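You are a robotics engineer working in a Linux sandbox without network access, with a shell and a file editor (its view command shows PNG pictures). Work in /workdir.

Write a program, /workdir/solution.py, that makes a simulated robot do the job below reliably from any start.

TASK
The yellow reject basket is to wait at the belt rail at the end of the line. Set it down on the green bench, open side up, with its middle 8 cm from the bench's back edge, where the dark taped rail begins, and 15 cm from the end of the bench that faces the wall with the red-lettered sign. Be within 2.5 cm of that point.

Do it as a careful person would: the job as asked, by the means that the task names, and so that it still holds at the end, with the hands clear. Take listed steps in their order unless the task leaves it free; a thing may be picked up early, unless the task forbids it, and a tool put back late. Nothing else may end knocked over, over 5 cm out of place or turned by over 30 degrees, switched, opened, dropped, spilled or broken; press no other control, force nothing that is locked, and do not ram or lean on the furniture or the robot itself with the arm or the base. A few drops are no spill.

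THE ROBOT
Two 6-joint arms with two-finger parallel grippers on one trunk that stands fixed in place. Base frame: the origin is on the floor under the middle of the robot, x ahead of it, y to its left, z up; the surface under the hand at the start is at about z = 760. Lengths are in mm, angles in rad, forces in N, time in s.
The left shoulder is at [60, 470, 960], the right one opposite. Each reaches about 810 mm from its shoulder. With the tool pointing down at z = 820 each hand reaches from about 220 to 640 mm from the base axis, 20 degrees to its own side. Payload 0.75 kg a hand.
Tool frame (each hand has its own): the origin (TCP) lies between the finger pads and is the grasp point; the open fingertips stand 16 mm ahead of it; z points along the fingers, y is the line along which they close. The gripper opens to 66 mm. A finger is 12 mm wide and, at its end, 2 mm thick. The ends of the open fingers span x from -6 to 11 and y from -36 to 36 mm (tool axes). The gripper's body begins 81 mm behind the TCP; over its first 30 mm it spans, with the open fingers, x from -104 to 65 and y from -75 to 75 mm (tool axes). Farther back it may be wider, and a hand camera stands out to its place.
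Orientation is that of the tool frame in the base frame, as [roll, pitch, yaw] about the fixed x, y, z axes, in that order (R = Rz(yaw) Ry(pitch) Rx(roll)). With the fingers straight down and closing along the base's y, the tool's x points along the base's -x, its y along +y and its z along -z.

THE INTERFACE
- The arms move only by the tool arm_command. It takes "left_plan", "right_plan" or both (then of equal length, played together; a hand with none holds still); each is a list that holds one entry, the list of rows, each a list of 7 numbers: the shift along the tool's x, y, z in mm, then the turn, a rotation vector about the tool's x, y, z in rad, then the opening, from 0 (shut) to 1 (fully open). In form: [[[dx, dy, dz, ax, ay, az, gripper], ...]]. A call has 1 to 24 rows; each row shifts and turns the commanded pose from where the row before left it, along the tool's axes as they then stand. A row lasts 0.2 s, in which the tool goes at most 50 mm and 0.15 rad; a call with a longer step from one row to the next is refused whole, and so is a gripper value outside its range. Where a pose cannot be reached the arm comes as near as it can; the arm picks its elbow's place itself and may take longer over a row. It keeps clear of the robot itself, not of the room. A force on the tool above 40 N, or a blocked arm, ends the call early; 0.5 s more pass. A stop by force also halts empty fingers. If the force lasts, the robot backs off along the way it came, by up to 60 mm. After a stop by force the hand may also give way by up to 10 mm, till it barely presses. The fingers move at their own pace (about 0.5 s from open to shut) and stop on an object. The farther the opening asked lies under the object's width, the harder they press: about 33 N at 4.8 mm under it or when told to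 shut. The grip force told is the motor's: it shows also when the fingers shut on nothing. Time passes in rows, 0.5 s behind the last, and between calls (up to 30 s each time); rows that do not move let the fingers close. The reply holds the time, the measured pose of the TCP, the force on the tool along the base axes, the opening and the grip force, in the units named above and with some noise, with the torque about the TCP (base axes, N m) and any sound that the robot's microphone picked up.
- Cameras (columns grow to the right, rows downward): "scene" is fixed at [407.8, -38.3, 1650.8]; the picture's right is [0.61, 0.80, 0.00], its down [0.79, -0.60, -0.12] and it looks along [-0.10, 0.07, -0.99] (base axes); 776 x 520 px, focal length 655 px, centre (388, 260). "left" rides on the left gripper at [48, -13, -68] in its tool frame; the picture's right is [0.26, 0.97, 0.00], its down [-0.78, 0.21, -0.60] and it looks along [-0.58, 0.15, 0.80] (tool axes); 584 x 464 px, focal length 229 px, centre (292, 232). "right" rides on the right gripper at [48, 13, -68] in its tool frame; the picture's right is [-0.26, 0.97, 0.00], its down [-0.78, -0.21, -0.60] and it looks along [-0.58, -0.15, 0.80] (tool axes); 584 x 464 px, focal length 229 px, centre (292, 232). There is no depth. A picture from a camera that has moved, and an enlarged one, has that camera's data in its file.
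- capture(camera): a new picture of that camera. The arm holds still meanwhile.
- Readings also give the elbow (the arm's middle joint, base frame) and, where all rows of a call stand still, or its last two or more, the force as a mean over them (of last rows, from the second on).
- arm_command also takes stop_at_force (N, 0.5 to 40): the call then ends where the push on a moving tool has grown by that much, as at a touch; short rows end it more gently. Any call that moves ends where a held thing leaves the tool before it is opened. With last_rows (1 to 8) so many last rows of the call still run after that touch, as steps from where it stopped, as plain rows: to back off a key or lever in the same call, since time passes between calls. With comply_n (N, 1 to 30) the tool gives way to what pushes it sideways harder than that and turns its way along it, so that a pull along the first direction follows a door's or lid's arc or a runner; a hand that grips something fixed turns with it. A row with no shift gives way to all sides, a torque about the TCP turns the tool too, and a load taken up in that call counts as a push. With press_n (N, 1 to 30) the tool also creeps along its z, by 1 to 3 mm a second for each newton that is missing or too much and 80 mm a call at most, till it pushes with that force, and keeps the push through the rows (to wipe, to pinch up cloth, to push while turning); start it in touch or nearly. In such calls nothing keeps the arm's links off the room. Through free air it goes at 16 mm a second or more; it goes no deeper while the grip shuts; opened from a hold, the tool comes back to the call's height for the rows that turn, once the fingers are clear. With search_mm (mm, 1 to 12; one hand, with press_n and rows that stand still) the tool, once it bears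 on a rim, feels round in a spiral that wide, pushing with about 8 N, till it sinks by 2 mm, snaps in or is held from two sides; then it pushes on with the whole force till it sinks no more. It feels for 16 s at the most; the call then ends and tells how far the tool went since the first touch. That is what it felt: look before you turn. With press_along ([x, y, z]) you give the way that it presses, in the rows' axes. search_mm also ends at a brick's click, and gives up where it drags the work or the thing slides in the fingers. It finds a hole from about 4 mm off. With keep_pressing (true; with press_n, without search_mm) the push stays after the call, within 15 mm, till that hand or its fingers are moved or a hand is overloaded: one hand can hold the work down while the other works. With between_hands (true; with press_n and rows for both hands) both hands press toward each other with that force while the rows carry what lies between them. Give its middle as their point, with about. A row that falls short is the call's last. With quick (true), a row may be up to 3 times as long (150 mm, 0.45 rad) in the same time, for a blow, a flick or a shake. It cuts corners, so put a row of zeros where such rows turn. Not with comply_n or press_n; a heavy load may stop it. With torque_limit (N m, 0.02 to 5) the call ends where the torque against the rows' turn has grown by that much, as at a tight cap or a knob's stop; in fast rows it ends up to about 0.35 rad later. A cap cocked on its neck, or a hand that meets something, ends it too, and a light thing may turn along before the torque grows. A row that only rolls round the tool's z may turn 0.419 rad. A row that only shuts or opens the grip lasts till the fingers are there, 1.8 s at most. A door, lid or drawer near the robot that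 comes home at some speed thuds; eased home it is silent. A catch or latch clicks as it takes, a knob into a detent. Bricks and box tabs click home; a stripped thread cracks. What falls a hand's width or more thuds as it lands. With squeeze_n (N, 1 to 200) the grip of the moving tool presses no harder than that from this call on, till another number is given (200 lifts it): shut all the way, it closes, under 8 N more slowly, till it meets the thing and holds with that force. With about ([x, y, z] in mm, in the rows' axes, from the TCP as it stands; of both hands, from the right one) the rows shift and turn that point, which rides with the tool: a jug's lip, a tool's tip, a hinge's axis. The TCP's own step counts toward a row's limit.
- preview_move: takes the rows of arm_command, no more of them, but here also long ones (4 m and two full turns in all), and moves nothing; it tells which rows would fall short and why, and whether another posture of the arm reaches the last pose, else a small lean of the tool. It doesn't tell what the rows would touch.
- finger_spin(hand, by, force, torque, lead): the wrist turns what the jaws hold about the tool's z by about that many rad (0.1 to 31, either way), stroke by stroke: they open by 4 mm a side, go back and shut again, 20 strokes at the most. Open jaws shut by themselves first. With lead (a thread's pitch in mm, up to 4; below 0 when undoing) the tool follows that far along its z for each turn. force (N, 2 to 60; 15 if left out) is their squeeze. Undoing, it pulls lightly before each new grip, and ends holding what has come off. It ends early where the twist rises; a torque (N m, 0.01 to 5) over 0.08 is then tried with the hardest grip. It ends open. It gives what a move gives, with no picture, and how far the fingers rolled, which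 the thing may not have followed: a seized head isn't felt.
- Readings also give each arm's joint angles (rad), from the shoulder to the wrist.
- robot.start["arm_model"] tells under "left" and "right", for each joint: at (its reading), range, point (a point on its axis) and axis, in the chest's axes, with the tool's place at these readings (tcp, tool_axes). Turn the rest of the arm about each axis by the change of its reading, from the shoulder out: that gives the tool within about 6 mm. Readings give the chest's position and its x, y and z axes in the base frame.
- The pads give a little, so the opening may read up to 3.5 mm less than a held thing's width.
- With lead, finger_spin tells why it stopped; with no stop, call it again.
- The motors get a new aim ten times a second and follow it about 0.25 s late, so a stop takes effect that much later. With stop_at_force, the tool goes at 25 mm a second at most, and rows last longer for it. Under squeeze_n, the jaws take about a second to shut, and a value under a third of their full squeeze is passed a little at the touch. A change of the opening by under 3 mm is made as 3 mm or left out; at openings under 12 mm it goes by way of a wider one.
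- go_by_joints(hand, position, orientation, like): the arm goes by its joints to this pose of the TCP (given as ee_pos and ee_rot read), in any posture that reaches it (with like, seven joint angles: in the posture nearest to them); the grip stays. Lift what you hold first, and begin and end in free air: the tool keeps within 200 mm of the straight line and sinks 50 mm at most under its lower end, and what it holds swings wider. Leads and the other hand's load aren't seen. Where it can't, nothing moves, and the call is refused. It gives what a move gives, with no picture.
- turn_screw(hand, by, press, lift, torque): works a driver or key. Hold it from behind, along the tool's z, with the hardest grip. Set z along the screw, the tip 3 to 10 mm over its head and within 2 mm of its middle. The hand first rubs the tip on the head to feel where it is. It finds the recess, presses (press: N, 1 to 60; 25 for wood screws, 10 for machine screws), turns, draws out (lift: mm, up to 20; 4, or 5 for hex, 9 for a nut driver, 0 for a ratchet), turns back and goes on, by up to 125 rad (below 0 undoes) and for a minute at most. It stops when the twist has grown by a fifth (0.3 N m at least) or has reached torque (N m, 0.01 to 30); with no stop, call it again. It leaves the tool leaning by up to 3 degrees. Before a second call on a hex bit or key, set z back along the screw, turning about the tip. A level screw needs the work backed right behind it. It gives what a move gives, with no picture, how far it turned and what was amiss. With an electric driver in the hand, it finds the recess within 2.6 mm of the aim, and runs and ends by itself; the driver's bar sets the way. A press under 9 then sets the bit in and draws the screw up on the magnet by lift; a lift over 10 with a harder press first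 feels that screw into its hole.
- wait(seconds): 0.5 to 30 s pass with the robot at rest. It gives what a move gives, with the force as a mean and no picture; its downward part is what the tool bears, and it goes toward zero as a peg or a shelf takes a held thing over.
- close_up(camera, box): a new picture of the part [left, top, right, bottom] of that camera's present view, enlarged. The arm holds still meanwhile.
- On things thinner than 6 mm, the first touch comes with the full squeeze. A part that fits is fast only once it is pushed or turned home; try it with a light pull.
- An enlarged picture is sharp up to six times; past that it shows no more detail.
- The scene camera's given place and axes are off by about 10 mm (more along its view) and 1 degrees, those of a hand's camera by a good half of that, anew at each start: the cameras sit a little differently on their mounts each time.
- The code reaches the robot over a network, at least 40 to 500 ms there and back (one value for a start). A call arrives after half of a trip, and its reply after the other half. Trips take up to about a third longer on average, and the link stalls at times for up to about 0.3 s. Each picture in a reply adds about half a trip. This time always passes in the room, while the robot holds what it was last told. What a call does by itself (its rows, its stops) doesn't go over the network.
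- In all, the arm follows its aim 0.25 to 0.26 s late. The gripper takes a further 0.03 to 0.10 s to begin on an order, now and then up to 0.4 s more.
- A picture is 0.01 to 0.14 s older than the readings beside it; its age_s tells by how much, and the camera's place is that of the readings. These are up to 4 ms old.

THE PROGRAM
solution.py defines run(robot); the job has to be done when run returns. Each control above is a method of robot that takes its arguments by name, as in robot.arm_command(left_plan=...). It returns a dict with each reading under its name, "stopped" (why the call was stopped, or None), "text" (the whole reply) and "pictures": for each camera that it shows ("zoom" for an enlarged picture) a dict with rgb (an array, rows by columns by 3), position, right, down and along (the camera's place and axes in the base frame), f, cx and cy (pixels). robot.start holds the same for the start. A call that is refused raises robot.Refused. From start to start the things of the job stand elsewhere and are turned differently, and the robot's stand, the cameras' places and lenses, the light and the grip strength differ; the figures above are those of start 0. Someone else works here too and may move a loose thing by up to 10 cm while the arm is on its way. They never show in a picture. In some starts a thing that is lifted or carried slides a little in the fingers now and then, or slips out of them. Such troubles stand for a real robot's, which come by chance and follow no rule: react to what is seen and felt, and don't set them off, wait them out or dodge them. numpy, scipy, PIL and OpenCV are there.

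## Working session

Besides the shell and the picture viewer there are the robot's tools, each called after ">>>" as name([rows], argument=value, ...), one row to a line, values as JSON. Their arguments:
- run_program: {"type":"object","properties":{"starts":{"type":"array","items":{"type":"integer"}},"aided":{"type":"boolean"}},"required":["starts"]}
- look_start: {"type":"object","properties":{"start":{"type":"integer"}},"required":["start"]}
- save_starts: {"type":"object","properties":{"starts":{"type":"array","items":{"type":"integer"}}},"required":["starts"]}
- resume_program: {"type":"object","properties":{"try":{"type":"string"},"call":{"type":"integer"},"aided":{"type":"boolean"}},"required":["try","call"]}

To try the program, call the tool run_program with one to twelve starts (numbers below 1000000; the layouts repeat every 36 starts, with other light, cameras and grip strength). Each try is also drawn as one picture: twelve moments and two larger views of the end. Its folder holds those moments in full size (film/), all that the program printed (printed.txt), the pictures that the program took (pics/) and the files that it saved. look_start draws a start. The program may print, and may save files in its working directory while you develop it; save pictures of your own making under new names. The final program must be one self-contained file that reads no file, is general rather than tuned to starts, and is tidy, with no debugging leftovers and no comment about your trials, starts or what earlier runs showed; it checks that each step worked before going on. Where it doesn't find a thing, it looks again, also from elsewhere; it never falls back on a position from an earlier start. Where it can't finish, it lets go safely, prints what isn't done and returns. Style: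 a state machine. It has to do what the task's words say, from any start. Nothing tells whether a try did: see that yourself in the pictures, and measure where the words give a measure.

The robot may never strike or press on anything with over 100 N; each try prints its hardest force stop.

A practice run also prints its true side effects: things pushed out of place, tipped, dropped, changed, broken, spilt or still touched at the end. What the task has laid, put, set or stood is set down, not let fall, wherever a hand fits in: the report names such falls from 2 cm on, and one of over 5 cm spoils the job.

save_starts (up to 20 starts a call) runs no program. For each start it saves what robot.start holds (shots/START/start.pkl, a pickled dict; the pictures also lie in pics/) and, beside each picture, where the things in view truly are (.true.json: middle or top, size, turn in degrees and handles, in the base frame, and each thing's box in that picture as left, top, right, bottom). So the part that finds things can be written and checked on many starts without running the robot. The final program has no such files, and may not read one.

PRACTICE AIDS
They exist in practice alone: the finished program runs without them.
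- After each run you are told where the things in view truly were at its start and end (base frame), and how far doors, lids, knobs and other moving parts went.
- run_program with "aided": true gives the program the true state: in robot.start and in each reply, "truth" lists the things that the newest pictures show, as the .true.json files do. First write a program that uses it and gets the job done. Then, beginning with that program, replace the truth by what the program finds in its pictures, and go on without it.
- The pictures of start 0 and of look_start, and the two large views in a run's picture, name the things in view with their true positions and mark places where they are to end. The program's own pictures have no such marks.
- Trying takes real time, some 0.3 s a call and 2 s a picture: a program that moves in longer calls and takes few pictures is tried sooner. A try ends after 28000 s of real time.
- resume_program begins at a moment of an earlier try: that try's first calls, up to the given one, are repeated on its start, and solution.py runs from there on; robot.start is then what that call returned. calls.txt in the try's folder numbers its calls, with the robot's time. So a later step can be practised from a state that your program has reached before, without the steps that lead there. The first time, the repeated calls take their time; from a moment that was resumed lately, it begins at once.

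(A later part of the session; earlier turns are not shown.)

```bash
cd /workdir && cat mk.sh && wc -l main.py && cat main.py
```

```text
#!/bin/bash
# mk.sh dbg [extra.py] | final
cd /workdir
sed 's/#DBG //' main.py > dbg.py; cat dbg_tail.py >> dbg.py
if [ "$1" = dbg ]; then cp dbg.py solution.py; [ -n "$2" ] && cat $2 >> solution.py; else grep -v '#DBG' main.py > solution.py; fi
python3 -c "import ast;ast.parse(open('solution.py').read())"
812 main.py
"""Sets the yellow reject basket down by the belt rail, at the bench end that faces the red-lettered sign.

The basket is pinched by a long wall, carried just clear of the bench and turned to lie along the rail,
so that its whole foot stands on the bench. Where no hand reaches both basket and goal, one hand
first sets it down in the middle for the other. After each move the result is measured in a picture.
"""
from collections import Counter
from dataclasses import dataclass, replace
from enum import Enum, auto
from itertools import product
from typing import NamedTuple

import cv2
import numpy as np
from scipy.ndimage import binary_fill_holes, map_coordinates
from scipy.optimize import least_squares
from scipy.spatial.transform import Rotation

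# Lengths are in mm, angles in rad, forces in N; places are in the robot's base frame.

# The job.
BENCH_Z = 760.0
FROM_RAIL, FROM_END = 80.0, 150.0
ALLOWED_MISS = 25.0
WANTED_MISS, WANTED_SKEW = 10.0, 0.2

# The basket's outline at its foot and at its rim: height, half length, half width, corner radius.
FOOT = np.array([0.0, 100.0, 54.0, 15.0])
RIM = np.array([55.0, 117.5, 71.5, 26.5])
WALL_SLOPE = np.radians(18)
GRIP_ASIDE, GRIP_HEIGHT = 60.5, 38.0

# The robot.
HANDS = ("left", "right")
SIDE = {"left": 1, "right": -1}
SHOULDER = {hand: np.array([60.0, 470.0 * SIDE[hand], 960.0]) for hand in HANDS}
WRIST_TO_TCP = 200.0
LEAST_REACH, EASY_REACH, FULL_REACH = 170.0, 550.0, 590.0
ROLL_LIMIT = 2.8
FINGER_ROOM = 55.0
MAX_ROWS = 24
UP = np.array([0.0, 0.0, 1.0])

# The handling. Speeds are in mm a row, openings are shares of the full one.
FAST, STEADY, SLOW = 35.0, 18.0, 10.0
WIDE, STRADDLE, SHUT = 1.0, 0.6, 0.0
HELD_GAP = (2.0, 18.0)
TOUCH = 26.0
CARRY_LIFT, ALIGN_LIFT = 25.0, 10.0
LANE_FROM_RAIL = 160.0
HOVER = 70.0
MAX_MOVES = 10


# ---------------------------------------------------------------- geometry

def turn(axis, angle):
    return Rotation.from_euler(axis, angle).as_matrix()


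def heading(angle):
    return np.array([np.cos(angle), np.sin(angle)])


def bearing(vector):
    return np.arctan2(vector[1], vector[0])


def wrap(angle, period=2 * np.pi):
    return (angle + period / 2) % period - period / 2


def at_height(xy, z):
    xy = np.asarray(xy, float)
    return np.concatenate([xy, np.full(xy.shape[:-1] + (1,), z)], axis=-1)


def box(xs, ys, zs):
    return np.array(list(product(xs, ys, zs)), float)


class Spot(NamedTuple):
    """A place on the bench and a heading; for the basket, that of its long side."""
    xy: np.ndarray
    yaw: float

    def to_local(self, xy):
        return (xy - self.xy) @ np.column_stack([heading(self.yaw), heading(self.yaw + np.pi / 2)])

    def to_base(self, local):
        return self.xy + np.asarray(local) @ np.array([heading(self.yaw), heading(self.yaw + np.pi / 2)])

    def distance(self, other):
        return np.linalg.norm(other.xy - self.xy)

    def skew(self, other):
        """The least turn that lays a basket at this spot like one at the other."""
        return wrap(other.yaw - self.yaw, np.pi)

    def moved(self, shift, angle=0.0):
        return Spot(self.xy + shift, self.yaw + angle)

    def outside(self, xy, outline):
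        """Signed distance of points from one of the outlines of a basket that stands here."""
        radius = outline[3]
        q = np.abs(self.to_local(xy)) - (outline[1:3] - radius)
        return np.linalg.norm(np.maximum(q, 0), axis=-1) + np.minimum(q.max(axis=-1), 0) - radius


class Pose(NamedTuple):
    """A tool's position and its axes, as columns."""
    position: np.ndarray
    axes: np.ndarray

    @property
    def wrist(self):
        return self.position - WRIST_TO_TCP * self.axes[:, 2]

    def raised(self, by):
        return Pose(self.position + by * UP, self.axes)

    def backed_off(self, along_fingers, toward_camera=0.0):
        return Pose(self.position + self.axes @ [toward_camera, 0.0, -along_fingers], self.axes)


def tool_pose(readings, hand):
    return Pose(np.array(readings[hand + "_ee_pos"], float), turn("xyz", readings[hand + "_ee_rot"]))


def pointing(yaw, pitch=0.0, lean=0.0):
    """Tool axes with the camera facing yaw; the fingers point down, pitched ahead and leaning to the left."""
    return turn("z", yaw) @ turn("y", -pitch) @ turn("x", lean) @ np.diag([-1.0, 1.0, -1.0])


def from_wrist(wrist, axes):
    return Pose(wrist + WRIST_TO_TCP * axes[:, 2], axes)


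# ---------------------------------------------------------------- pictures

@dataclass(frozen=True)
class Camera:
    """A pinhole camera (axes: right, down, along, as rows) and the doubt in its two tilts and its height."""
    position: np.ndarray
    axes: np.ndarray
    focal: float
    centre: np.ndarray
    pivot: np.ndarray
    doubt: np.ndarray

    def project(self, points):
        local = (points - self.position) @ self.axes.T
        return self.centre + self.focal * local[..., :2] / np.maximum(local[..., 2:], 1.0)

    def rays(self, pixels):
        return at_height((pixels - self.centre) / self.focal, 1.0) @ self.axes

    def on_level(self, pixels, z):
        """Where the rays through these pixels meet the level z."""
        rays = self.rays(pixels)
        return self.position[:2] + rays[..., :2] * (z - self.position[2]) / np.minimum(rays[..., 2:], -0.02)

    def corrected(self, correction):
        tilt_x, tilt_y, rise = correction
        tilt = Rotation.from_rotvec([tilt_x, tilt_y, 0.0]).as_matrix()
        position = self.pivot + tilt @ (self.position - self.pivot) + rise * UP
        return replace(self, position=position, axes=self.axes @ tilt.T, doubt=np.zeros(3))


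class View(NamedTuple):
    """A picture, its camera and the pixels that the robot doesn't hide."""
    rgb: np.ndarray
    camera: Camera
    clear: np.ndarray

    def corrected(self, correction):
        return self._replace(camera=self.camera.corrected(correction))

    def hsv(self):
        return cv2.split(cv2.cvtColor(cv2.GaussianBlur(self.rgb, (0, 0), 0.7), cv2.COLOR_RGB2HSV))


def arm_parts(readings, hand, fingers_only):
    """Point sets whose convex hulls enclose the fingers, the gripper and the arm's links."""
    tool = tool_pose(readings, hand)
    half = readings[hand + "_finger_gap"] / 2
    finger = np.vstack([box((-11, 11), (half - 5, half + 8), (21,)),
                        box((-24, 24), (half - 5, half + 65), (-52,))])
    shapes, links = [finger, finger * [1, -1, 1]], []
    if not fingers_only:
        shapes += [box((-40, 40), (-85, 85), (-55, -125)), box((-125, 70), (-35, 35), (-55, -150))]
        joints = [tool.backed_off(110).position, tool.wrist, np.array(readings[hand + "_elbow"]), SHOULDER[hand]]
        girth = box((-40, 40), (-40, 40), (-40, 40))
        links = [np.vstack([a + girth, b + girth]) for a, b in zip(joints, joints[1:])]
    return [tool.position + shape @ tool.axes.T for shape in shapes] + links


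def make_view(picture, name, readings):
    position = np.array(picture["position"], float)
    on_hand = name in HANDS
    camera = Camera(position, np.array([picture[axis] for axis in ("right", "down", "along")], float),
                    picture["f"], np.array([picture["cx"], picture["cy"]]) - 0.5,
                    pivot=tool_pose(readings, name).position if on_hand else position,
                    doubt=np.array([0.07, 0.07, 12.0] if on_hand else [0.003, 0.003, 20.0]))
    hidden = np.ones(picture["rgb"].shape[:2], np.uint8)
    hidden[1:-1, 1:-1] = 0
    for hand in HANDS:
        for part in arm_parts(readings, hand, fingers_only=hand == name):
            ahead = part[(part - position) @ camera.axes[2] > 1]
            if len(ahead) > 2:
                cv2.fillConvexPoly(hidden, cv2.convexHull(camera.project(ahead).astype(np.int32)), 1)
    return View(np.ascontiguousarray(picture["rgb"]), camera, hidden == 0)


def pixels_of(mask, at_most):
    pixels = np.argwhere(mask)[:, ::-1]
    return pixels[np.random.default_rng(0).permutation(len(pixels))[:at_most]]


def grow(mask, by):
    disc = cv2.getStructuringElement(cv2.MORPH_ELLIPSE, (2 * by + 1, 2 * by + 1))
    return cv2.dilate(mask.astype(np.uint8), disc) > 0


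# ---------------------------------------------------------------- finding red things

def red_mask(view):
    hue, saturation, value = view.hsv()
    return ((hue < 8) | (hue > 168)) & (saturation > 100) & (value > 60) & view.clear


def shows_sign(view):
    """Whether there is a word of red letters on a pale ground, higher up than the things on the bench."""
    _, saturation, value = view.hsv()
    red = red_mask(view)
    count, words, _, middles = cv2.connectedComponentsWithStats(grow(red, 8).astype(np.uint8))
    for word in range(1, count):
        ink = red & (words == word)
        ground = (words == word) & ~grow(ink, 3) & view.clear
        letters = cv2.connectedComponentsWithStats(ink.astype(np.uint8))[2][1:, cv2.CC_STAT_AREA]
        pale = ground & (saturation < 70) & (value > 100)
        if ((letters > 25).sum() >= 3 and pale.sum() > 0.8 * ground.sum()
                and view.camera.rays(middles[word])[2] > -0.45):
            return True
    return False


def find_neighbour(view):
    """Points of the red basket, at the height of the rims."""
    return view.camera.on_level(pixels_of(~grow(~red_mask(view), 1), 4000), BENCH_Z + RIM[0])


# ---------------------------------------------------------------- finding the basket

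class Sighting(NamedTuple):
    """The basket in a picture, and the correction of the camera that the basket's known shape gives."""
    spot: Spot
    correction: np.ndarray


def yellow_patch(view):
    """The large yellow areas of the picture, with the basket's holes filled."""
    hue, saturation, value = view.hsv()
    yellow = (hue >= 12) & (hue <= 36) & (saturation > 80) & (value > 90)
    yellow = binary_fill_holes(~grow(~grow(yellow, 2), 2))
    _, labels, stats, _ = cv2.connectedComponentsWithStats(yellow.astype(np.uint8))
    areas = stats[:, cv2.CC_STAT_AREA]
    areas[0] = 0
    return (areas >= max(600, 0.15 * areas.max()))[labels]


def outline_misfit(camera, spot, pixels):
    """About how many pixels each pixel lies outside the silhouette of a basket at this spot."""
    distances = []
    for outline in np.linspace(FOOT, RIM, 5):
        z = BENCH_Z + outline[0]
        xy = camera.on_level(pixels, z)
        away = np.linalg.norm(at_height(xy, z) - camera.position, axis=-1)
        distances.append(spot.outside(xy, outline) * camera.focal / away)
    return np.min(distances, axis=0)


def first_guesses(camera, pixels):
    """Baskets that share a corner with the rectangle round these pixels."""
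    middle, size, degrees = cv2.minAreaRect(camera.on_level(pixels, BENCH_Z + RIM[0]).astype(np.float32))
    for yaw, extent in ((np.radians(degrees), size), (np.radians(degrees + 90), size[::-1])):
        slack = RIM[1:3] - np.array(extent) / 2
        for signs in product((1, -1), repeat=2):
            yield Spot(Spot(np.array(middle), yaw).to_base(slack * signs), yaw)


def find_basket(view, expected=None):
    """Fits the basket's silhouette to the yellow patch; None unless the fit is close and well determined."""
    patch = yellow_patch(view)
    edge = pixels_of(patch & grow(~patch, 1) & ~grow(~view.clear, 3), 400)
    if len(edge) < 80:
        return None
    probes = pixels_of(view.clear, 8000)
    is_yellow = patch[probes[:, 1], probes[:, 0]]

    def unpack(p):
        return view.camera.corrected(p[3:] * view.camera.doubt), Spot(p[:2], p[2])

    def residuals(p):
        # The camera's prior comes in many small terms, so that the robust loss doesn't discount it.
        return np.concatenate([outline_misfit(*unpack(p), edge), np.tile(p[3:] / 4, 32)])

    def overlap(p):
        inside = outline_misfit(*unpack(p), probes) < 0
        return (inside & is_yellow).sum() / max((inside | is_yellow).sum(), 1)

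    def refine(p):
        for scale in (6.0, 1.2):
            result = least_squares(residuals, p, loss="cauchy", f_scale=scale,
                                   x_scale=[10, 10, 0.1, 1, 1, 1], max_nfev=20)
            p = result.x
        return result

    guesses = [*first_guesses(view.camera, pixels_of(patch, 1500)), *([expected] if expected else [])]
    starts = sorted((np.array([*guess.xy, guess.yaw, 0, 0, 0]) for guess in guesses), key=overlap)[-5:]
    fit = max(map(refine, starts), key=lambda result: overlap(result.x) - result.cost / len(edge))
    on_edge = np.mean(np.abs(fit.fun[:len(edge)]) < 3.0)
    spread = np.sqrt(np.diag(np.linalg.inv(fit.jac.T @ fit.jac + 1e-9 * np.eye(6)))[:2].max())
    #DBG LOG.append(np.round([on_edge, overlap(fit.x), spread, *(fit.x[3:] * view.camera.doubt * [57.3, 57.3, 1]), *fit.x[:2], np.degrees(fit.x[2])], 2).tolist()); FIT[:] = unpack(fit.x)
    if on_edge < 0.6 or overlap(fit.x) < 0.8 or spread > 12 or np.abs(fit.x[3:]).max() > 4:
        return None
    return Sighting(Spot(fit.x[:2], fit.x[2]), fit.x[3:] * view.camera.doubt)


def wall_offset(view, spot):
    """From close by, how much farther left the basket's left wall runs than it would at this spot.

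    None unless a straight stretch of rim is there.
    """
    xy = view.camera.on_level(pixels_of(yellow_patch(view), 100000), BENCH_Z + RIM[0])
    along, across = (spot.to_local(xy) - [0, RIM[2]]).T
    strips = [across[(np.abs(along - middle) < 5) & (np.abs(across) < 35)] for middle in range(-75, 76, 10)]
    edges = np.array([np.percentile(strip, 99) for strip in strips if len(strip) > 20])
    #DBG LOG.append(('wall', edges.round(0).tolist()))
    if len(edges) < 9 or (np.abs(edges - np.median(edges)) < 6).sum() < 9:
        return None
    return np.median(edges)


# ---------------------------------------------------------------- finding the goal

def green_borders(view, frame, runs, lanes, at_end):
    """Points where the green top gives way sharply to something grey, going along the frame's heading.

    At the bench's end no more colour may follow in the lane; at the rail the grey is the darker side.
    """
    xy = frame.to_base(np.stack(np.meshgrid(runs, lanes), axis=-1))
    rows_columns = np.moveaxis(view.camera.project(at_height(xy, BENCH_Z)), -1, 0)[::-1]
    layers = [*cv2.split(cv2.GaussianBlur(view.rgb.astype(np.float32), (0, 0), 0.8)), view.clear.astype(np.float32)]
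    red, green, blue, clear = (map_coordinates(layer, rows_columns, order=1) for layer in layers)
    greenness = (green - red) / (green + red + 10)
    is_green = (clear > 0.99) & (greenness > 0.12)
    is_grey = (clear > 0.99) & (np.abs(greenness + 0.05) < 0.13) & (np.abs(green - blue) < 0.15 * (green + blue))
    span = 10
    near, far = np.s_[:, :-span], np.s_[:, span:]
< truncated lines 369-510 >
...ngs = self.robot.arm_command(**{hand + "_plan": [rows[first:first + MAX_ROWS]]}, **options)
            if self.readings["stopped"]:
                self.aim[hand] = self.pose(hand)
                return False
        return True

    def set_fingers(self, hand, opening):
        self.opening[hand] = opening
        self.send(hand, np.zeros((4, 6)))

    def follow(self, hand, poses, speed, **options):
        """Commands straight lines through the poses; False if the arm was stopped."""
        steps = []
        for start, end in zip([self.aim[hand], *poses], poses):
            shift = end.position - start.position
            twist = Rotation.from_matrix(start.axes.T @ end.axes).as_rotvec()
            count = int(max(np.linalg.norm(shift), 250 * np.linalg.norm(twist)) / speed) + 1
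            for done in np.arange(count) / count:
                axes = start.axes @ Rotation.from_rotvec(done * twist).as_matrix()
                steps.append(np.concatenate([shift @ axes, twist]) / count)
        self.aim[hand] = poses[-1]
        return self.send(hand, steps, **options)

    def miss(self, hand, pose):
        return np.linalg.norm(pose.position - self.pose(hand).position)

    def settle(self, hand, pose, within=3.0, **options):
        """Moves the command on by what the reading still lacks; gives the distance that is left."""
        for _ in range(4):
            now, aim = self.pose(hand), self.aim[hand]
            twist = pose.axes @ now.axes.T
            if max(self.miss(hand, pose), 100 * Rotation.from_matrix(twist).magnitude()) < within:
                break
            self.follow(hand, [Pose(aim.position + pose.position - now.position, twist @ aim.axes)], SLOW, **options)
        return self.miss(hand, pose)

    def swing(self, hand, pose):
        """Takes the hand through free air in an arc round its shoulder; False if it didn't get there."""
        def about_shoulder(p):
            wrist = p.wrist - SHOULDER[hand]
            return np.array([bearing(wrist), np.hypot(*wrist[:2]), wrist[2]]), turn("z", -bearing(wrist)) @ p.axes

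        (start, start_axes), (end, end_axes) = about_shoulder(self.aim[hand]), about_shoulder(pose)
        twist = Rotation.from_matrix(start_axes.T @ end_axes).as_rotvec()
        arc = []
        for done in np.linspace(0.25, 1, 4):
            angle, out, height = start + done * (end - start)
            axes = turn("z", angle) @ start_axes @ Rotation.from_rotvec(done * twist).as_matrix()
            arc.append(from_wrist(SHOULDER[hand] + at_height(out * heading(angle), height), axes))
        return self.follow(hand, arc, FAST) and self.settle(hand, pose, within=25.0) < 25.0

    def park(self):
        """Swings both arms out to the sides, clear of the work and of the scene camera's view."""
        for hand in HANDS:
            if self.miss(hand, park_pose(hand)) > 25.0:
                self.opening[hand] = WIDE
                self.swing(hand, park_pose(hand))
        return all(self.miss(hand, park_pose(hand)) < 50.0 for hand in HANDS)


# ---------------------------------------------------------------- the job

class State(Enum):
    FIND_SIGN = auto()
    SURVEY = auto()
    SEARCH = auto()
    PLAN = auto()
    APPROACH = auto()
    HOVER = auto()
    GRASP = auto()
    CARRY = auto()
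    ALIGN = auto()
    SET_DOWN = auto()
    RELEASE = auto()
    GIVE_UP = auto()
    DONE = auto()


class Job:
    """The state machine: each state is a method that gives the next state."""

    def __init__(self, robot):
        self.arms = Arms(robot)
        self.sides = tuple(SIDE.values())   # the bench ends that may be the one asked for
        self.corrections = {}               # for each camera, from a sighting of the basket
        self.scene_basket = self.scene_goal = None  # as the corrected scene camera sees them
        self.basket = self.goal = self.neighbour = None
        self.measured = False               # whether basket and goal come from one camera position
        self.move = None
        self.to_goal = False                # whether the move ends at the goal
        self.held = None                    # the basket's spot as the working hand reckons it
        self.moves_begun = 0
        self.failed_grips = Counter()       # by hand and facing
        self.trouble = None

    def step(self, state):
        return getattr(self, state.name.lower())()

    def fail(self, trouble):
        self.trouble = trouble
        return State.GIVE_UP

    def scene_view(self):
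        view = self.arms.look("scene")
        return view.corrected(self.corrections["scene"]) if "scene" in self.corrections else view

    def goal_in(self, view):
        return next(filter(None, (find_goal(view, side) for side in self.sides)), None)

    def find_sign(self):
        """Looks at the side walls to learn which end of the bench is meant."""
        self.arms.park()
        for direction, hand in product((1.05, 1.75), reversed(HANDS)):
            self.arms.swing(hand, wall_pose(hand, SIDE[hand] * direction))
            if shows_sign(self.arms.look(hand)):
                self.sides = (SIDE[hand],)
                break
        else:
            print("The red-lettered sign wasn't seen; going by the one bench end that is within reach.")
        return State.SURVEY

    def survey(self):
        """Measures basket and goal with the scene camera."""
        if not any(self.arms.park() for _ in range(2)):
            return self.fail("the arms can't be moved clear")
        view = self.scene_view()
        sighting = find_basket(view)
        self.basket = self.scene_basket = sighting and sighting.spot
        if sighting:
            view = view.corrected(sighting.correction)
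            self.corrections.setdefault("scene", sighting.correction)
            self.neighbour = find_neighbour(view)
            self.scene_goal = self.scene_goal or self.goal_in(view)
        self.goal = self.scene_goal or self.goal or self.goal_in(view)
        self.measured = bool(self.basket and self.scene_goal)
        return State.PLAN if self.knows_enough() else State.SEARCH

    def knows_enough(self):
        """Places from different cameras will do while the basket is still far from its goal."""
        return self.measured or bool(self.basket and self.goal and self.basket.distance(self.goal) > 200)

    def lookouts(self):
        """Places to point a hand camera at: round the goal once that is known, and along the bench."""
        round_goal = [(0, 0), (40, 40), (-40, -30)]
        along_bench = [np.array([450.0, self.sides[-1] * y]) for y in (300, 480, 100, -150, -350, -550)]
        while along_bench or (self.goal and round_goal):
            yield self.goal.to_base(round_goal.pop(0)) if self.goal and round_goal else along_bench.pop(0)

    def search(self):
        """Looks with the hand cameras for what the scene camera doesn't show."""
        working = None
        for xy in self.lookouts():
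            hand = "left" if xy[1] > 0 else "right"
            if hand != working:
                self.arms.park()
                working = hand
            self.arms.swing(hand, overlook_pose(hand, xy))
            view = self.arms.look(hand)
            sighting = find_basket(view, self.basket)
            if sighting:
                view = view.corrected(sighting.correction)
                self.basket, self.neighbour = sighting.spot, find_neighbour(view)
            goal = self.goal_in(view)
            self.goal = goal or self.goal
            self.measured = bool(sighting and goal)
            if self.knows_enough():
                break
        self.arms.park()
        if not self.basket:
            return self.fail("no upright yellow basket was found on the bench")
        if not self.goal:
            return self.fail("the rail and the bench's end weren't found")
        return State.PLAN

    def easiest_move(self, target, reach):
        """The easiest move to the target, with a liking for grips that haven't failed; None if there is none."""
        def effort(move):
            return move.effort(reach, self.neighbour) + 80 * self.failed_grips[move.hand, move.facing]

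        move = min(possible_moves(self.basket, target, self.goal), key=effort)
        return move if np.isfinite(effort(move)) else None

    def plan(self):
        """Ends the job if the basket is in place, else picks the next move."""
        miss = self.basket.distance(self.goal)
        last_chance = self.moves_begun >= MAX_MOVES
        neat = miss < WANTED_MISS and abs(self.basket.skew(self.goal)) < WANTED_SKEW
        if self.measured and (neat or (last_chance and miss < ALLOWED_MISS)):
            print(f"Done: the basket stands {miss:.0f} mm from its goal.")
            return State.DONE
        if last_chance:
            return self.fail(f"it is about {miss:.0f} mm off after {MAX_MOVES} attempts")
        self.moves_begun += 1

        # A goal that is only roughly known is first approached as far as the lane, for a closer look.
        target = self.goal if self.measured else Spot(in_lane(self.goal.xy, self.goal), self.goal.yaw)
        relay = Spot(in_lane(np.array([self.goal.xy[0], 0.0]), self.goal), self.goal.yaw + np.pi / 2)
        options = [(target, EASY_REACH), (relay, FULL_REACH), (target, FULL_REACH)]
        if self.basket.distance(relay) < 40 and abs(self.basket.skew(relay)) < 0.3:
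            del options[1]
        for spot, reach in options:
            self.move = self.easiest_move(spot, reach)
            if self.move:
                self.to_goal = spot is self.goal
                return State.APPROACH
        return self.fail("the basket or its goal is out of reach")

    def grip_failed(self, then):
        self.failed_grips[self.move.hand, self.move.facing] += 1
        return then

    def wall_in_line(self, leeway):
        """Whether the wall runs in line with the fingers; if so, the basket's spot is refined by it."""
        hand = self.move.hand
        offset = wall_offset(self.arms.look(hand).corrected(self.corrections[hand]), self.held)
        if offset is None or abs(offset) > leeway:
            return False
        self.held = Spot(self.held.to_base([0, offset]), self.held.yaw)
        return True

    def seen_elsewhere(self):
        """Whether the scene camera shows that the basket has been moved since the survey."""
        sighting = self.scene_basket and find_basket(self.scene_view(), self.scene_basket)
        return bool(sighting) and sighting.spot.distance(self.scene_basket) > 20

    def approach(self):
        """Brings the hand high over the basket, where its camera sees the whole of it."""
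        hand, start = self.move.hand, self.move.route[0]
        sighting = self.arms.swing(hand, self.move.overview(start)) and find_basket(self.arms.look(hand), start)
        if not sighting or start.distance(sighting.spot) > 70 or abs(start.skew(sighting.spot)) > 0.25:
            return self.grip_failed(State.SURVEY)
        self.held = Spot(sighting.spot.xy, start.yaw + start.skew(sighting.spot))
        self.corrections[hand] = sighting.correction
        return State.HOVER

    def hover(self):
        """Brings the fingertips to just over the wall and checks that it is still there."""
        hand, above = self.move.hand, self.move.grip(self.held).backed_off(HOVER)
        self.arms.opening[hand] = STRADDLE
        if (self.arms.follow(hand, [above], STEADY) and self.arms.settle(hand, above, within=6.0) < 15
                and self.wall_in_line(15)):
            return State.GRASP
        return self.grip_failed(State.RELEASE)

    def grasp(self):
        """Lowers the fingers astride the wall and shuts them on it."""
        hand, grip = self.move.hand, self.move.grip(self.held)
        self.arms.settle(hand, grip.backed_off(HOVER - 15), within=8.0)
        if (self.arms.settle(hand, grip, within=4.0, stop_at_force=TOUCH) < 10
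                and self.wall_in_line(15) and not self.seen_elsewhere()):
            self.arms.set_fingers(hand, SHUT)
        return State.CARRY if self.arms.holds(hand) else self.grip_failed(State.RELEASE)

    def carry(self):
        """Lifts the basket clear of the bench and takes it along the route."""
        hand, start = self.move.hand, self.move.route[0]
        route = [spot.moved(self.held.xy - start.xy, self.held.yaw - start.yaw) for spot in self.move.route]
        lifted, *way = (self.move.grip(spot).raised(CARRY_LIFT) for spot in route)
        carried = (self.arms.follow(hand, [lifted], SLOW) and self.arms.settle(hand, lifted, within=6.0) < 15
                   and self.arms.holds(hand) and self.arms.follow(hand, way, STEADY) and self.arms.holds(hand))
        self.held = route[-1]
        return State.ALIGN if carried else State.SET_DOWN

    def align(self):
        """Holds the basket just over its place; at the goal, corrects it by what the scene camera shows."""
        hand = self.move.hand
        self.arms.settle(hand, self.move.grip(self.held).raised(ALIGN_LIFT))
        for _ in range(2 if self.to_goal and self.scene_goal else 0):
            lift = self.arms.pose(hand).position[2] - BENCH_Z - GRIP_HEIGHT
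            sighting = find_basket(self.scene_view().corrected([0, 0, -lift]), self.scene_goal)
            if not (sighting and self.arms.holds(hand)):
                break
            shift, angle = self.scene_goal.xy - sighting.spot.xy, sighting.spot.skew(self.scene_goal)
            if not 3 < max(np.linalg.norm(shift), 100 * abs(angle)) < 80:
                break
            self.held = self.held.moved(shift, angle)
            self.arms.settle(hand, self.move.grip(self.held).raised(ALIGN_LIFT), within=2.0)
        return State.SET_DOWN

    def set_down(self):
        """Lowers the basket, if it is still held, till the bench bears it."""
        hand = self.move.hand
        if self.arms.holds(hand):
            now = self.arms.pose(hand)
            self.arms.settle(hand, now.raised(BENCH_Z + GRIP_HEIGHT - 3 - now.position[2]), within=4.0,
                             stop_at_force=TOUCH)
        return State.RELEASE

    def release(self):
        """Opens the fingers and draws them up along the wall."""
        hand = self.move.hand
        self.arms.set_fingers(hand, STRADDLE)
        self.arms.follow(hand, [self.arms.pose(hand).backed_off(120)], STEADY)
        return State.SURVEY

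    def give_up(self):
        print(f"Not done: the yellow basket isn't known to stand at its place by the rail; {self.trouble}.")
        if SHUT in self.arms.opening.values():
            self.set_down()
            self.release()
        self.arms.park()
        return State.DONE


def run(robot):
    job, state = Job(robot), State.FIND_SIGN
    while state is not State.DONE:
        try:
            state = job.step(state)
        except robot.Refused as refusal:
            state = State.DONE if state is State.GIVE_UP else job.fail(f"the robot refused a call ({refusal})")
```

```bash
cd /workdir && sed -n 365,515p main.py; cat dbg_tail.py; cat why.py
```

```text
    else:
        border &= green[far] < green[near]
    contrast = sum(np.gradient(channel, axis=1) ** 2 for channel in (red, green, blue))
    onsets = np.argwhere(border[:, 1:] & ~border[:, :-1])
    found = {(lane, run + contrast[lane, run:run + 2 * span].argmax()) for lane, run in onsets}
    return np.array([xy[index] for index in sorted(found)]).reshape(-1, 2)


def fit_line(points, direction, leeway):
    """The line through most points, within leeway of the direction; None without enough support."""
    best = np.zeros(len(points), bool)
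    for angle in direction + np.arange(-leeway, leeway, 0.005):
        offsets = points @ heading(angle + np.pi / 2)
        for offset in offsets[::8]:
            near = np.abs(offsets - offset) < 2.5
            if near.sum() > best.sum():
                best = near
    if best.sum() < 25:
        return None
    middle = points[best].mean(axis=0)
    along = np.linalg.svd(points[best] - middle, full_matrices=False)[2][0]
    #DBG LOG.append(('line', int(best.sum()), len(points)))
    return Spot(middle, direction + wrap(bearing(along) - direction, np.pi))


def find_goal(view, side):
    """The goal at the bench's left (side 1) or right (side -1) end. Its heading has the rail to its right."""
    ahead = Spot(np.zeros(2), 0.0)
    borders = green_borders(view, ahead, np.arange(300.0, 820), np.arange(-800.0, 800, 3), at_end=False)
    rail = fit_line(borders, np.pi / 2, 0.5)
    if rail is None:
        return None
    outward = rail if side > 0 else rail.moved(0, np.pi)
    borders = green_borders(view, outward, np.arange(-100.0, 900), side * np.arange(8.0, 330, 3), at_end=True)
    end = fit_line(borders, outward.yaw + np.pi / 2, 0.1)
    if end is None:
        return None
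    inward = np.array([heading(line.yaw + np.pi / 2) for line in (rail, end)])
    return Spot(np.linalg.solve(inward, [inward[0] @ rail.xy + FROM_RAIL, inward[1] @ end.xy + FROM_END]), rail.yaw)


# ---------------------------------------------------------------- planning

def park_pose(hand):
    outward = SIDE[hand] * np.pi / 4
    return from_wrist(SHOULDER[hand] + at_height(230 * heading(outward), 320), pointing(outward))


def wall_pose(hand, direction):
    """The hand held level, for a look at the wall in this direction."""
    return from_wrist(SHOULDER[hand] + [220, -90 * SIDE[hand], 200], pointing(direction, pitch=1.45))


def overlook_pose(hand, xy):
    """The hand held high and pointed at a place on the bench, which its camera then sees past the fingers."""
    offset = xy - SHOULDER[hand][:2]
    out = np.clip(0.65 * np.linalg.norm(offset), 220, 380)
    wrist = SHOULDER[hand] + at_height(out * heading(bearing(offset)), 380)
    x, y, z = at_height(xy, BENCH_Z) - wrist
    return from_wrist(wrist, pointing(0.0, pitch=np.arctan2(x, -z), lean=np.arctan2(y, np.hypot(x, z))))


def in_lane(xy, goal):
    """The nearest point of the lane along the bench, where the basket can turn clear of the rail."""
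    return goal.to_base([goal.to_local(xy)[0], LANE_FROM_RAIL - FROM_RAIL])


class Move(NamedTuple):
    """One pick and place. The hand takes the wall to the left of the route's headings, facing along or back."""
    hand: str
    facing: int
    route: list

    def grip(self, spot):
        axes = pointing(spot.yaw + (0 if self.facing > 0 else np.pi), lean=-self.facing * WALL_SLOPE)
        return Pose(at_height(spot.to_base([0, GRIP_ASIDE]), BENCH_Z + GRIP_HEIGHT), axes)

    def overview(self, spot):
        """Drawn back from the grip and leaning further, so that the basket shows between the fingers."""
        drawn_back = self.grip(spot).backed_off(170, 50)
        return from_wrist(drawn_back.wrist, drawn_back.axes @ turn("x", self.facing * 0.14))

    def effort(self, reach, neighbour):
        """How awkward the move is; infinite where the arm can't make it."""
        start = self.route[0]
        poses = [self.overview(start), *map(self.grip, self.route)]
        wrists = np.array([pose.wrist for pose in poses]) - SHOULDER[self.hand]
        rolls = np.unwrap([wrap(bearing(-pose.axes[:, 0]) - bearing(wrist)) for pose, wrist in zip(poses, wrists)])
        stretch, roll = np.linalg.norm(wrists, axis=1).max(), np.abs(rolls).max()
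        if stretch > reach or np.linalg.norm(wrists[:, :2], axis=1).min() < LEAST_REACH or roll > ROLL_LIMIT:
            return np.inf
        by_outer_finger = (np.abs(start.to_local(neighbour) - [0, RIM[2]]) < [30, FINGER_ROOM]).all(axis=1)
        in_the_way = np.any([spot.outside(neighbour, RIM) < 0 for spot in self.route[1:]], axis=0)
        crowded = sum(points.sum() > 5 for points in (by_outer_finger, in_the_way))
        return stretch + 40 * roll + 60 * abs(self.route[-1].yaw - start.yaw) + 1000 * crowded


def route_between(start, end, goal):
    if start.distance(end) < 100 and abs(end.yaw - start.yaw) < 0.4:
        return [start, end]
    first, last = in_lane(start.xy, goal), in_lane(end.xy, goal)
    lane = zip(np.linspace(first, last, 5), np.linspace(start.yaw, end.yaw, 5))
    return [start, *(Spot(*point) for point in lane), end]


def possible_moves(basket, target, goal):
    """Each way for one hand to take the basket to the target, whether within its reach or not."""
    for hand, facing, wall, half_turn in product(HANDS, (1, -1), (0, np.pi), (0, np.pi)):
        start = basket.moved(0, wall)
        end = Spot(target.xy, start.yaw + wrap(start.skew(target) + half_turn))
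        yield Move(hand, facing, route_between(start, end, goal))


# ---------------------------------------------------------------- moving

class Arms:
    """Moves the arms, and keeps the newest readings and the commanded poses, which the soft joints trail."""

    def __init__(self, robot):
        self.robot = robot
        self.readings = robot.start
        self.aim = {hand: self.pose(hand) for hand in HANDS}
        self.opening = dict.fromkeys(HANDS, WIDE)

    def pose(self, hand):
        return tool_pose(self.readings, hand)

    def holds(self, hand):
        return self.opening[hand] == SHUT and HELD_GAP[0] < self.readings[hand + "_finger_gap"] < HELD_GAP[1]

    def look(self, camera):
        return make_view(self.robot.capture(camera=camera)["pictures"][camera], camera, self.readings)

    def send(self, hand, steps, **options):
        """Plays the steps; False if they were stopped."""
        rows = [[*map(float, step), self.opening[hand]] for step in steps]
        for first in range(0, len(rows), MAX_ROWS):
            self.readings = self.robot.arm_command(**{hand + "_plan": [rows[first:first + MAX_ROWS]]}, **options)
            if self.readings["stopped"]:
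                self.aim[hand] = self.pose(hand)
                return False
        return True

    def set_fingers(self, hand, opening):
        self.opening[hand] = opening
        self.send(hand, np.zeros((4, 6)))

    def follow(self, hand, poses, speed, **options):
        """Commands straight lines through the poses; False if the arm was stopped."""
        steps = []
        for start, end in zip([self.aim[hand], *poses], poses):


LOG = []
FIT = [None, None]
_run = run
def _fmt(s): return None if s is None else (np.round(s.xy).tolist(), round(float(np.degrees(s.yaw)), 1))
class _Spy:
    def __init__(s, r): s.r = r; s.start = r.start; s.Refused = r.Refused; s.n = 0; s.last = r.start; s.out = open('trace.txt', 'w')
    def truth(s, r):
        return [(t['centre'], t['yaw'], t['tilt']) for t in r.get('truth') or [] if 'yellow' in t['name']]
    def arm_command(s, **k):
        r = s.last = s.r.arm_command(**k); s.n += 1
        h = 'left' if 'left_plan' in k else 'right'
        print('  ', s.n, r['t'], h[0], len(k[h + '_plan'][0]), r[h + '_ee_pos'], 'F', r[h + '_contact_force'], 'gap', r[h + '_finger_gap'], s.truth(r), (r['stopped'] or '')[:110], file=s.out, flush=True)
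        extra = [x for x in r if x not in s.start and 'joints allow' not in x and x != 'truth']
        if extra and not r['stopped']: print('      EXTRA', {x: r[x] for x in extra}, file=s.out, flush=True)
        return r
    def capture(s, **k):
        import pickle
        r = s.r.capture(**k); s.n += 1
        p = dict(r['pictures'][k['camera']]); p['rgb'] = cv2.imencode('.png', p['rgb'])[1]
        pickle.dump((p, k['camera'], {a: b for a, b in s.last.items() if a != 'pictures'}, r.get('truth'), s.state, tuple(s.job.held) if s.job.held else None), open(f'v{s.n:03d}_{k["camera"]}.pkl', 'wb'))
        print('  ', s.n, 'capture', k['camera'], s.truth(r), file=s.out, flush=True)
        return r
    def __getattr__(s, n): return getattr(s.r, n)
_step = Job.step
def _dstep(self, state):
    spy = self.arms.robot; spy.state = state.name; spy.job = self
    print(state.name, file=spy.out)
    print(state.name[:4].lower(), end=' ')
    n = _step(self, state)
    for l in LOG: print('     fit', l, file=spy.out)
    LOG.clear()
    if state.name in ('SURVEY', 'SEARCH'): print('     basket', _fmt(self.basket), 'goal', _fmt(self.goal), self.measured, file=spy.out)
    if state.name == 'PLAN' and n.name == 'APPROACH': print('     move', self.move.hand, self.move.facing, _fmt(self.move.route[0]), _fmt(self.move.route[-1]), file=spy.out)
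    spy.out.flush()
    return n
Job.step = _dstep
def run(robot): _run(_Spy(robot))
import sys,re,glob
for d in sys.argv[1:]:
    blocks=re.split(r'\n(?=[A-Z])',open(d+'/trace.txt').read())
    for a,b in zip(blocks,blocks[1:]):
        sa,sb=a.split()[0],b.split()[0]
        if (sa,sb) in (('GRASP','RELEASE'),('HOVER','RELEASE'),('APPROACH','SURVEY'),('CARRY','SET_DOWN')):
            L=[l for l in a.split('\n')[1:] if 'EXTRA' not in l]
            mv=[l for l in L if ' F ' in l]
            print(d[5:],sa,len(mv),re.sub(r'F \[.*?\]','',mv[-1].strip())[:130],'|',' '.join(l.strip() for l in L if 'fit' in l))
```

```bash
cd /workdir && ls runs; python3 why.py runs/012_start* | head -100
```

```text
002_start1
004_start0
008_start0
009_start0
009_start21
009_start6
010_start0
010_start12
010_start13
010_start21
010_start33
010_start78
011_start0
011_start12
011_start13
011_start21
011_start33
011_start78
012_start1
012_start15
012_start16
012_start18
012_start20
012_start3
012_start30
012_start31
012_start34
012_start5
012_start7
012_start93
012_start3 HOVER 2 10 23.8 l 1 [326.2, 221.2, 865.3]  gap 39.9 [([317.0, 57.0, 790.0], -93.0, 0)] | fit ('wall', [])
012_start5 HOVER 1 9 26.9 r 8 [410.7, 7.5, 868.2]  gap 40.0 [([422.0, 98.0, 790.0], -90.0, 0)] | fit ('wall', [])
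012_start93 GRASP 2 12 27.0 r 6 [452.0, -158.1, 798.0]  gap 40.0 [([372.0, -144.0, 800.0], -90.0, 12)] | fit ('wall', [-7.0, 15.0, 22.0, -1.0, 10.0, 4.0, -1.0, 35.0, 35.0, 34.0, 33.0, 26.0, 19.0])
```

```bash
cd /workdir && cat runs/012_start93/trace.txt | cut -c1-220 | head -80; ls runs/012_start93; cat runs/012_start93/printed.txt
```

```text
FIND_SIGN
   1 5.0 l 22 [224.4, 634.6, 1071.8] F [9.4, 8.1, 4.2] gap 66.0 [([450.0, -96.0, 790.0], -90.0, 0)] 
   2 8.1 r 12 [228.1, -635.8, 1075.1] F [8.9, -8.4, 5.8] gap 66.0 [([450.0, -96.0, 790.0], -90.0, 0)] 
   3 11.1 r 12 [376.2, -553.8, 1140.3] F [0.0, -1.0, 5.6] gap 66.0 [([450.0, -96.0, 790.0], -90.0, 0)] 
   4 capture right [([450.0, -96.0, 790.0], -90.0, 0)]
SURVEY
   5 14.4 r 12 [222.9, -632.6, 1072.5] F [-0.5, 1.2, -8.3] gap 66.0 [([450.0, -96.0, 790.0], -90.0, 0)] 
   6 capture scene [([450.0, -96.0, 790.0], -90.0, 0)]
     fit [1.0, 1.0, 1.71, 0.02, -0.07, 21.84, 445.57, -99.73, 179.43]
     fit ('line', 133, 169)
     fit ('line', 108, 108)
     basket ([446.0, -100.0], 179.4) goal ([513.0, -204.0], 89.2) True
PLAN
     move right -1 ([446.0, -100.0], 179.4) ([513.0, -204.0], 89.2)
APPROACH
   7 19.8 r 18 [393.3, -188.6, 972.0] F [-11.0, -7.7, -1.8] gap 66.0 [([450.0, -96.0, 790.0], -90.0, 0)] 
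   8 capture right [([450.0, -96.0, 790.0], -90.0, 0)]
     fit [0.95, 0.97, 0.82, -0.01, 0.09, -3.31, 451.23, -90.61, 179.72]
HOVER
   9 22.8 r 7 [448.9, -174.7, 867.1] F [-12.7, -8.6, 1.6] gap 40.0 [([450.0, -96.0, 790.0], -90.0, 0)] 
   10 capture right [([434.0, -105.0, 790.0], -90.0, 0)]
     fit ('wall', [6.0, 6.0, 7.0, 6.0, 6.0, 6.0, 6.0, 6.0, 6.0, 6.0, 6.0, 6.0, 6.0, 6.0, 6.0, 7.0])
GRASP
   11 24.1 r 2 [452.9, -173.4, 851.3] F [-11.7, -6.9, 2.6] gap 40.0 [([372.0, -136.0, 790.0], -90.0, 0)] 
   12 27.0 r 6 [452.0, -158.1, 798.0] F [-10.4, -7.7, 6.1] gap 40.0 [([372.0, -144.0, 800.0], -90.0, 12)] 
   13 capture right [([372.0, -144.0, 800.0], -90.0, 12)]
     fit ('wall', [-7.0, 15.0, 22.0, -1.0, 10.0, 4.0, -1.0, 35.0, 35.0, 34.0, 33.0, 26.0, 19.0])
RELEASE
   14 28.7 r 4 [451.9, -157.9, 797.5] F [-10.7, -7.4, 5.4] gap 40.0 [([372.0, -144.0, 800.0], -90.0, 12)] 
      EXTRA {'left_mean force': [9.3, 8.03, 4.17], 'right_mean force': [-10.51, -7.1, 4.94]}
   15 30.7 r 7 [447.2, -194.2, 894.9] F [-1.4, 0.0, -9.3] gap 40.0 [([376.0, -146.0, 790.0], -96.0, 0)] 
SURVEY
   16 35.0 r 18 [228.3, -632.2, 1074.0] F [5.6, -3.3, -1.3] gap 66.0 [([376.0, -146.0, 790.0], -96.0, 0)] 
   17 capture scene [([376.0, -146.0, 790.0], -96.0, 0)]
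     fit [1.0, 0.98, 0.12, 0.0, 0.0, 0.0, 371.6, -149.52, 173.85]
     basket ([372.0, -150.0], 173.9) goal ([513.0, -204.0], 89.2) True
PLAN
     move right 1 ([372.0, -150.0], 173.9) ([513.0, -204.0], 89.2)
APPROACH
   18 41.2 r 24 [427.8, -323.6, 987.5] F [-12.8, -3.4, -3.7] gap 66.0 [([376.0, -146.0, 790.0], -96.0, 0)] 
   19 42.7 r 4 [411.5, -242.9, 972.0] F [-12.8, -5.2, -2.7] gap 66.0 [([376.0, -146.0, 790.0], -96.0, 0)] 
   20 capture right [([376.0, -146.0, 790.0], -96.0, 0)]
     fit [1.0, 0.98, 0.53, 0.08, 0.23, 2.26, 375.42, -150.82, 173.59]
HOVER
   21 45.5 r 7 [372.6, -231.1, 871.3] F [2.3, -0.5, 6.1] gap 40.0 [([376.0, -146.0, 790.0], -96.0, 0)] 
   22 46.5 r 1 [365.1, -233.1, 863.8] F [2.5, 0.7, 5.7] gap 40.0 [([376.0, -146.0, 790.0], -96.0, 0)] 
   23 capture right [([376.0, -146.0, 790.0], -96.0, 0)]
     fit ('wall', [-13.0, 1.0, 1.0, 2.0, 2.0, 2.0, 2.0, 2.0, 2.0, 2.0, 2.0, 2.0, 2.0, 2.0, 2.0, 2.0])
GRASP
   24 47.8 r 2 [366.5, -229.6, 851.2] F [3.2, 0.2, 6.4] gap 40.0 [([376.0, -146.0, 790.0], -96.0, 0)] 
   25 50.7 r 6 [363.7, -215.5, 794.1] F [-9.1, -6.6, 5.6] gap 40.0 [([376.0, -146.0, 790.0], -96.0, 0)] 
   26 51.6 r 1 [368.9, -211.9, 797.3] F [-9.7, -7.5, 2.5] gap 40.0 [([376.0, -146.0, 790.0], -96.0, 0)] 
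   27 capture right [([376.0, -146.0, 790.0], -96.0, 0)]
   28 capture scene [([376.0, -146.0, 790.0], -96.0, 0)]
   29 54.1 r 4 [370.4, -209.5, 798.8] F [-3.1, -2.1, 3.6] gap 5.9 [([377.0, -149.0, 790.0], -96.0, 0)] 
      EXTRA {'left_mean force': [9.02, 8.01, 3.85], 'right_mean force': [-5.51, -3.05, 4.37]}
     fit ('wall', [-9.0, 0.0, 1.0, 0.0, 1.0, 1.0, 1.0, 1.0, 0.0, 1.0, 1.0, 1.0, 1.0, 1.0, 1.0])
     fit [1.0, 0.98, 0.1, 0.0, 0.0, 0.0, 371.66, -149.5, 173.74]
CARRY
   30 55.4 r 3 [364.7, -216.2, 811.0] F [-2.0, -1.1, -10.2] gap 5.6 [([372.0, -157.0, 800.0], -96.0, 3)] 
   31 56.4 r 2 [367.9, -212.5, 823.3] F [3.3, 2.9, -8.1] gap 4.7 [([375.0, -155.0, 819.0], -96.0, 1)] 
   32 61.9 r 24 [375.4, -215.6, 815.2] F [-2.8, -4.5, -5.5] gap 3.4 [([430.0, -203.0, 817.0], -167.0, 1)] 
   33 64.3 r 9 [454.8, -205.8, 822.9] F [-11.4, -9.7, 1.3] gap 3.4 [([511.0, -206.0, 826.0], 179.0, 0)] 
ALIGN
   34 65.4 r 2 [457.9, -205.0, 812.1] F [-0.7, 0.4, 4.9] gap 3.4 [([514.0, -206.0, 815.0], 179.0, 1)] 
   35 66.2 r 1 [456.9, -205.6, 809.7] F [2.3, 2.3, 5.3] gap 3.4 [([513.0, -207.0, 812.0], 179.0, 1)] 
   36 capture scene [([513.0, -207.0, 812.0], 179.0, 1)]
   37 67.6 r 1 [457.6, -204.8, 804.2] F [-12.0, -10.2, 2.1] gap 3.4 [([514.0, -206.0, 806.0], 179.0, 1)] 
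   38 68.5 r 1 [459.8, -198.4, 807.8] F [-11.4, -11.2, 3.0] gap 3.4 [([516.0, -199.0, 810.0], 180.0, 0)] 
   39 capture scene [([516.0, -199.0, 810.0], 180.0, 0)]
     fit [1.0, 0.98, 0.17, 0.0, 0.0, 0.0, 507.85, -212.69, 88.3]
     fit [1.0, 0.98, 0.18, 0.0, 0.0, 0.0, 510.96, -204.43, 89.19]
SET_DOWN
   40 70.6 r 2 [459.9, -198.5, 795.5] F [-10.2, -8.1, 4.1] gap 3.4 [([516.0, -198.0, 798.0], 180.0, 0)] 
RELEASE
   41 72.2 r 4 [460.2, -198.0, 795.3] F [-11.4, -9.9, 4.3] gap 39.4 [([515.0, -199.0, 790.0], 180.0, 0)] 
      EXTRA {'left_mean force': [8.63, 7.8, 3.67], 'right_mean force': [-10.92, -9.32, 3.75]}
   42 74.3 r 7 [422.9, -199.7, 898.1] F [9.5, 6.6, -4.6] gap 39.4 [([515.0, -199.0, 790.0], 180.0, 0)] 
SURVEY
   43 78.9 r 20 [224.3, -632.7, 1072.3] F [1.4, -0.5, -9.6] gap 66.0 [([515.0, -199.0, 790.0], 180.0, 0)] 
calls.txt
film
film.png
pics
printed.txt
solution.py
trace.txt
v004_right.pkl
v006_scene.pkl
v008_right.pkl
v010_right.pkl
v013_right.pkl
v017_scene.pkl
v020_right.pkl
v023_right.pkl
v027_right.pkl
v028_scene.pkl
v036_scene.pkl
v039_scene.pkl
v044_scene.pkl
find surv plan appr hove gras rele surv plan appr hove gras carr alig set_ rele surv plan Done: the basket stands 2 mm from its goal.
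```

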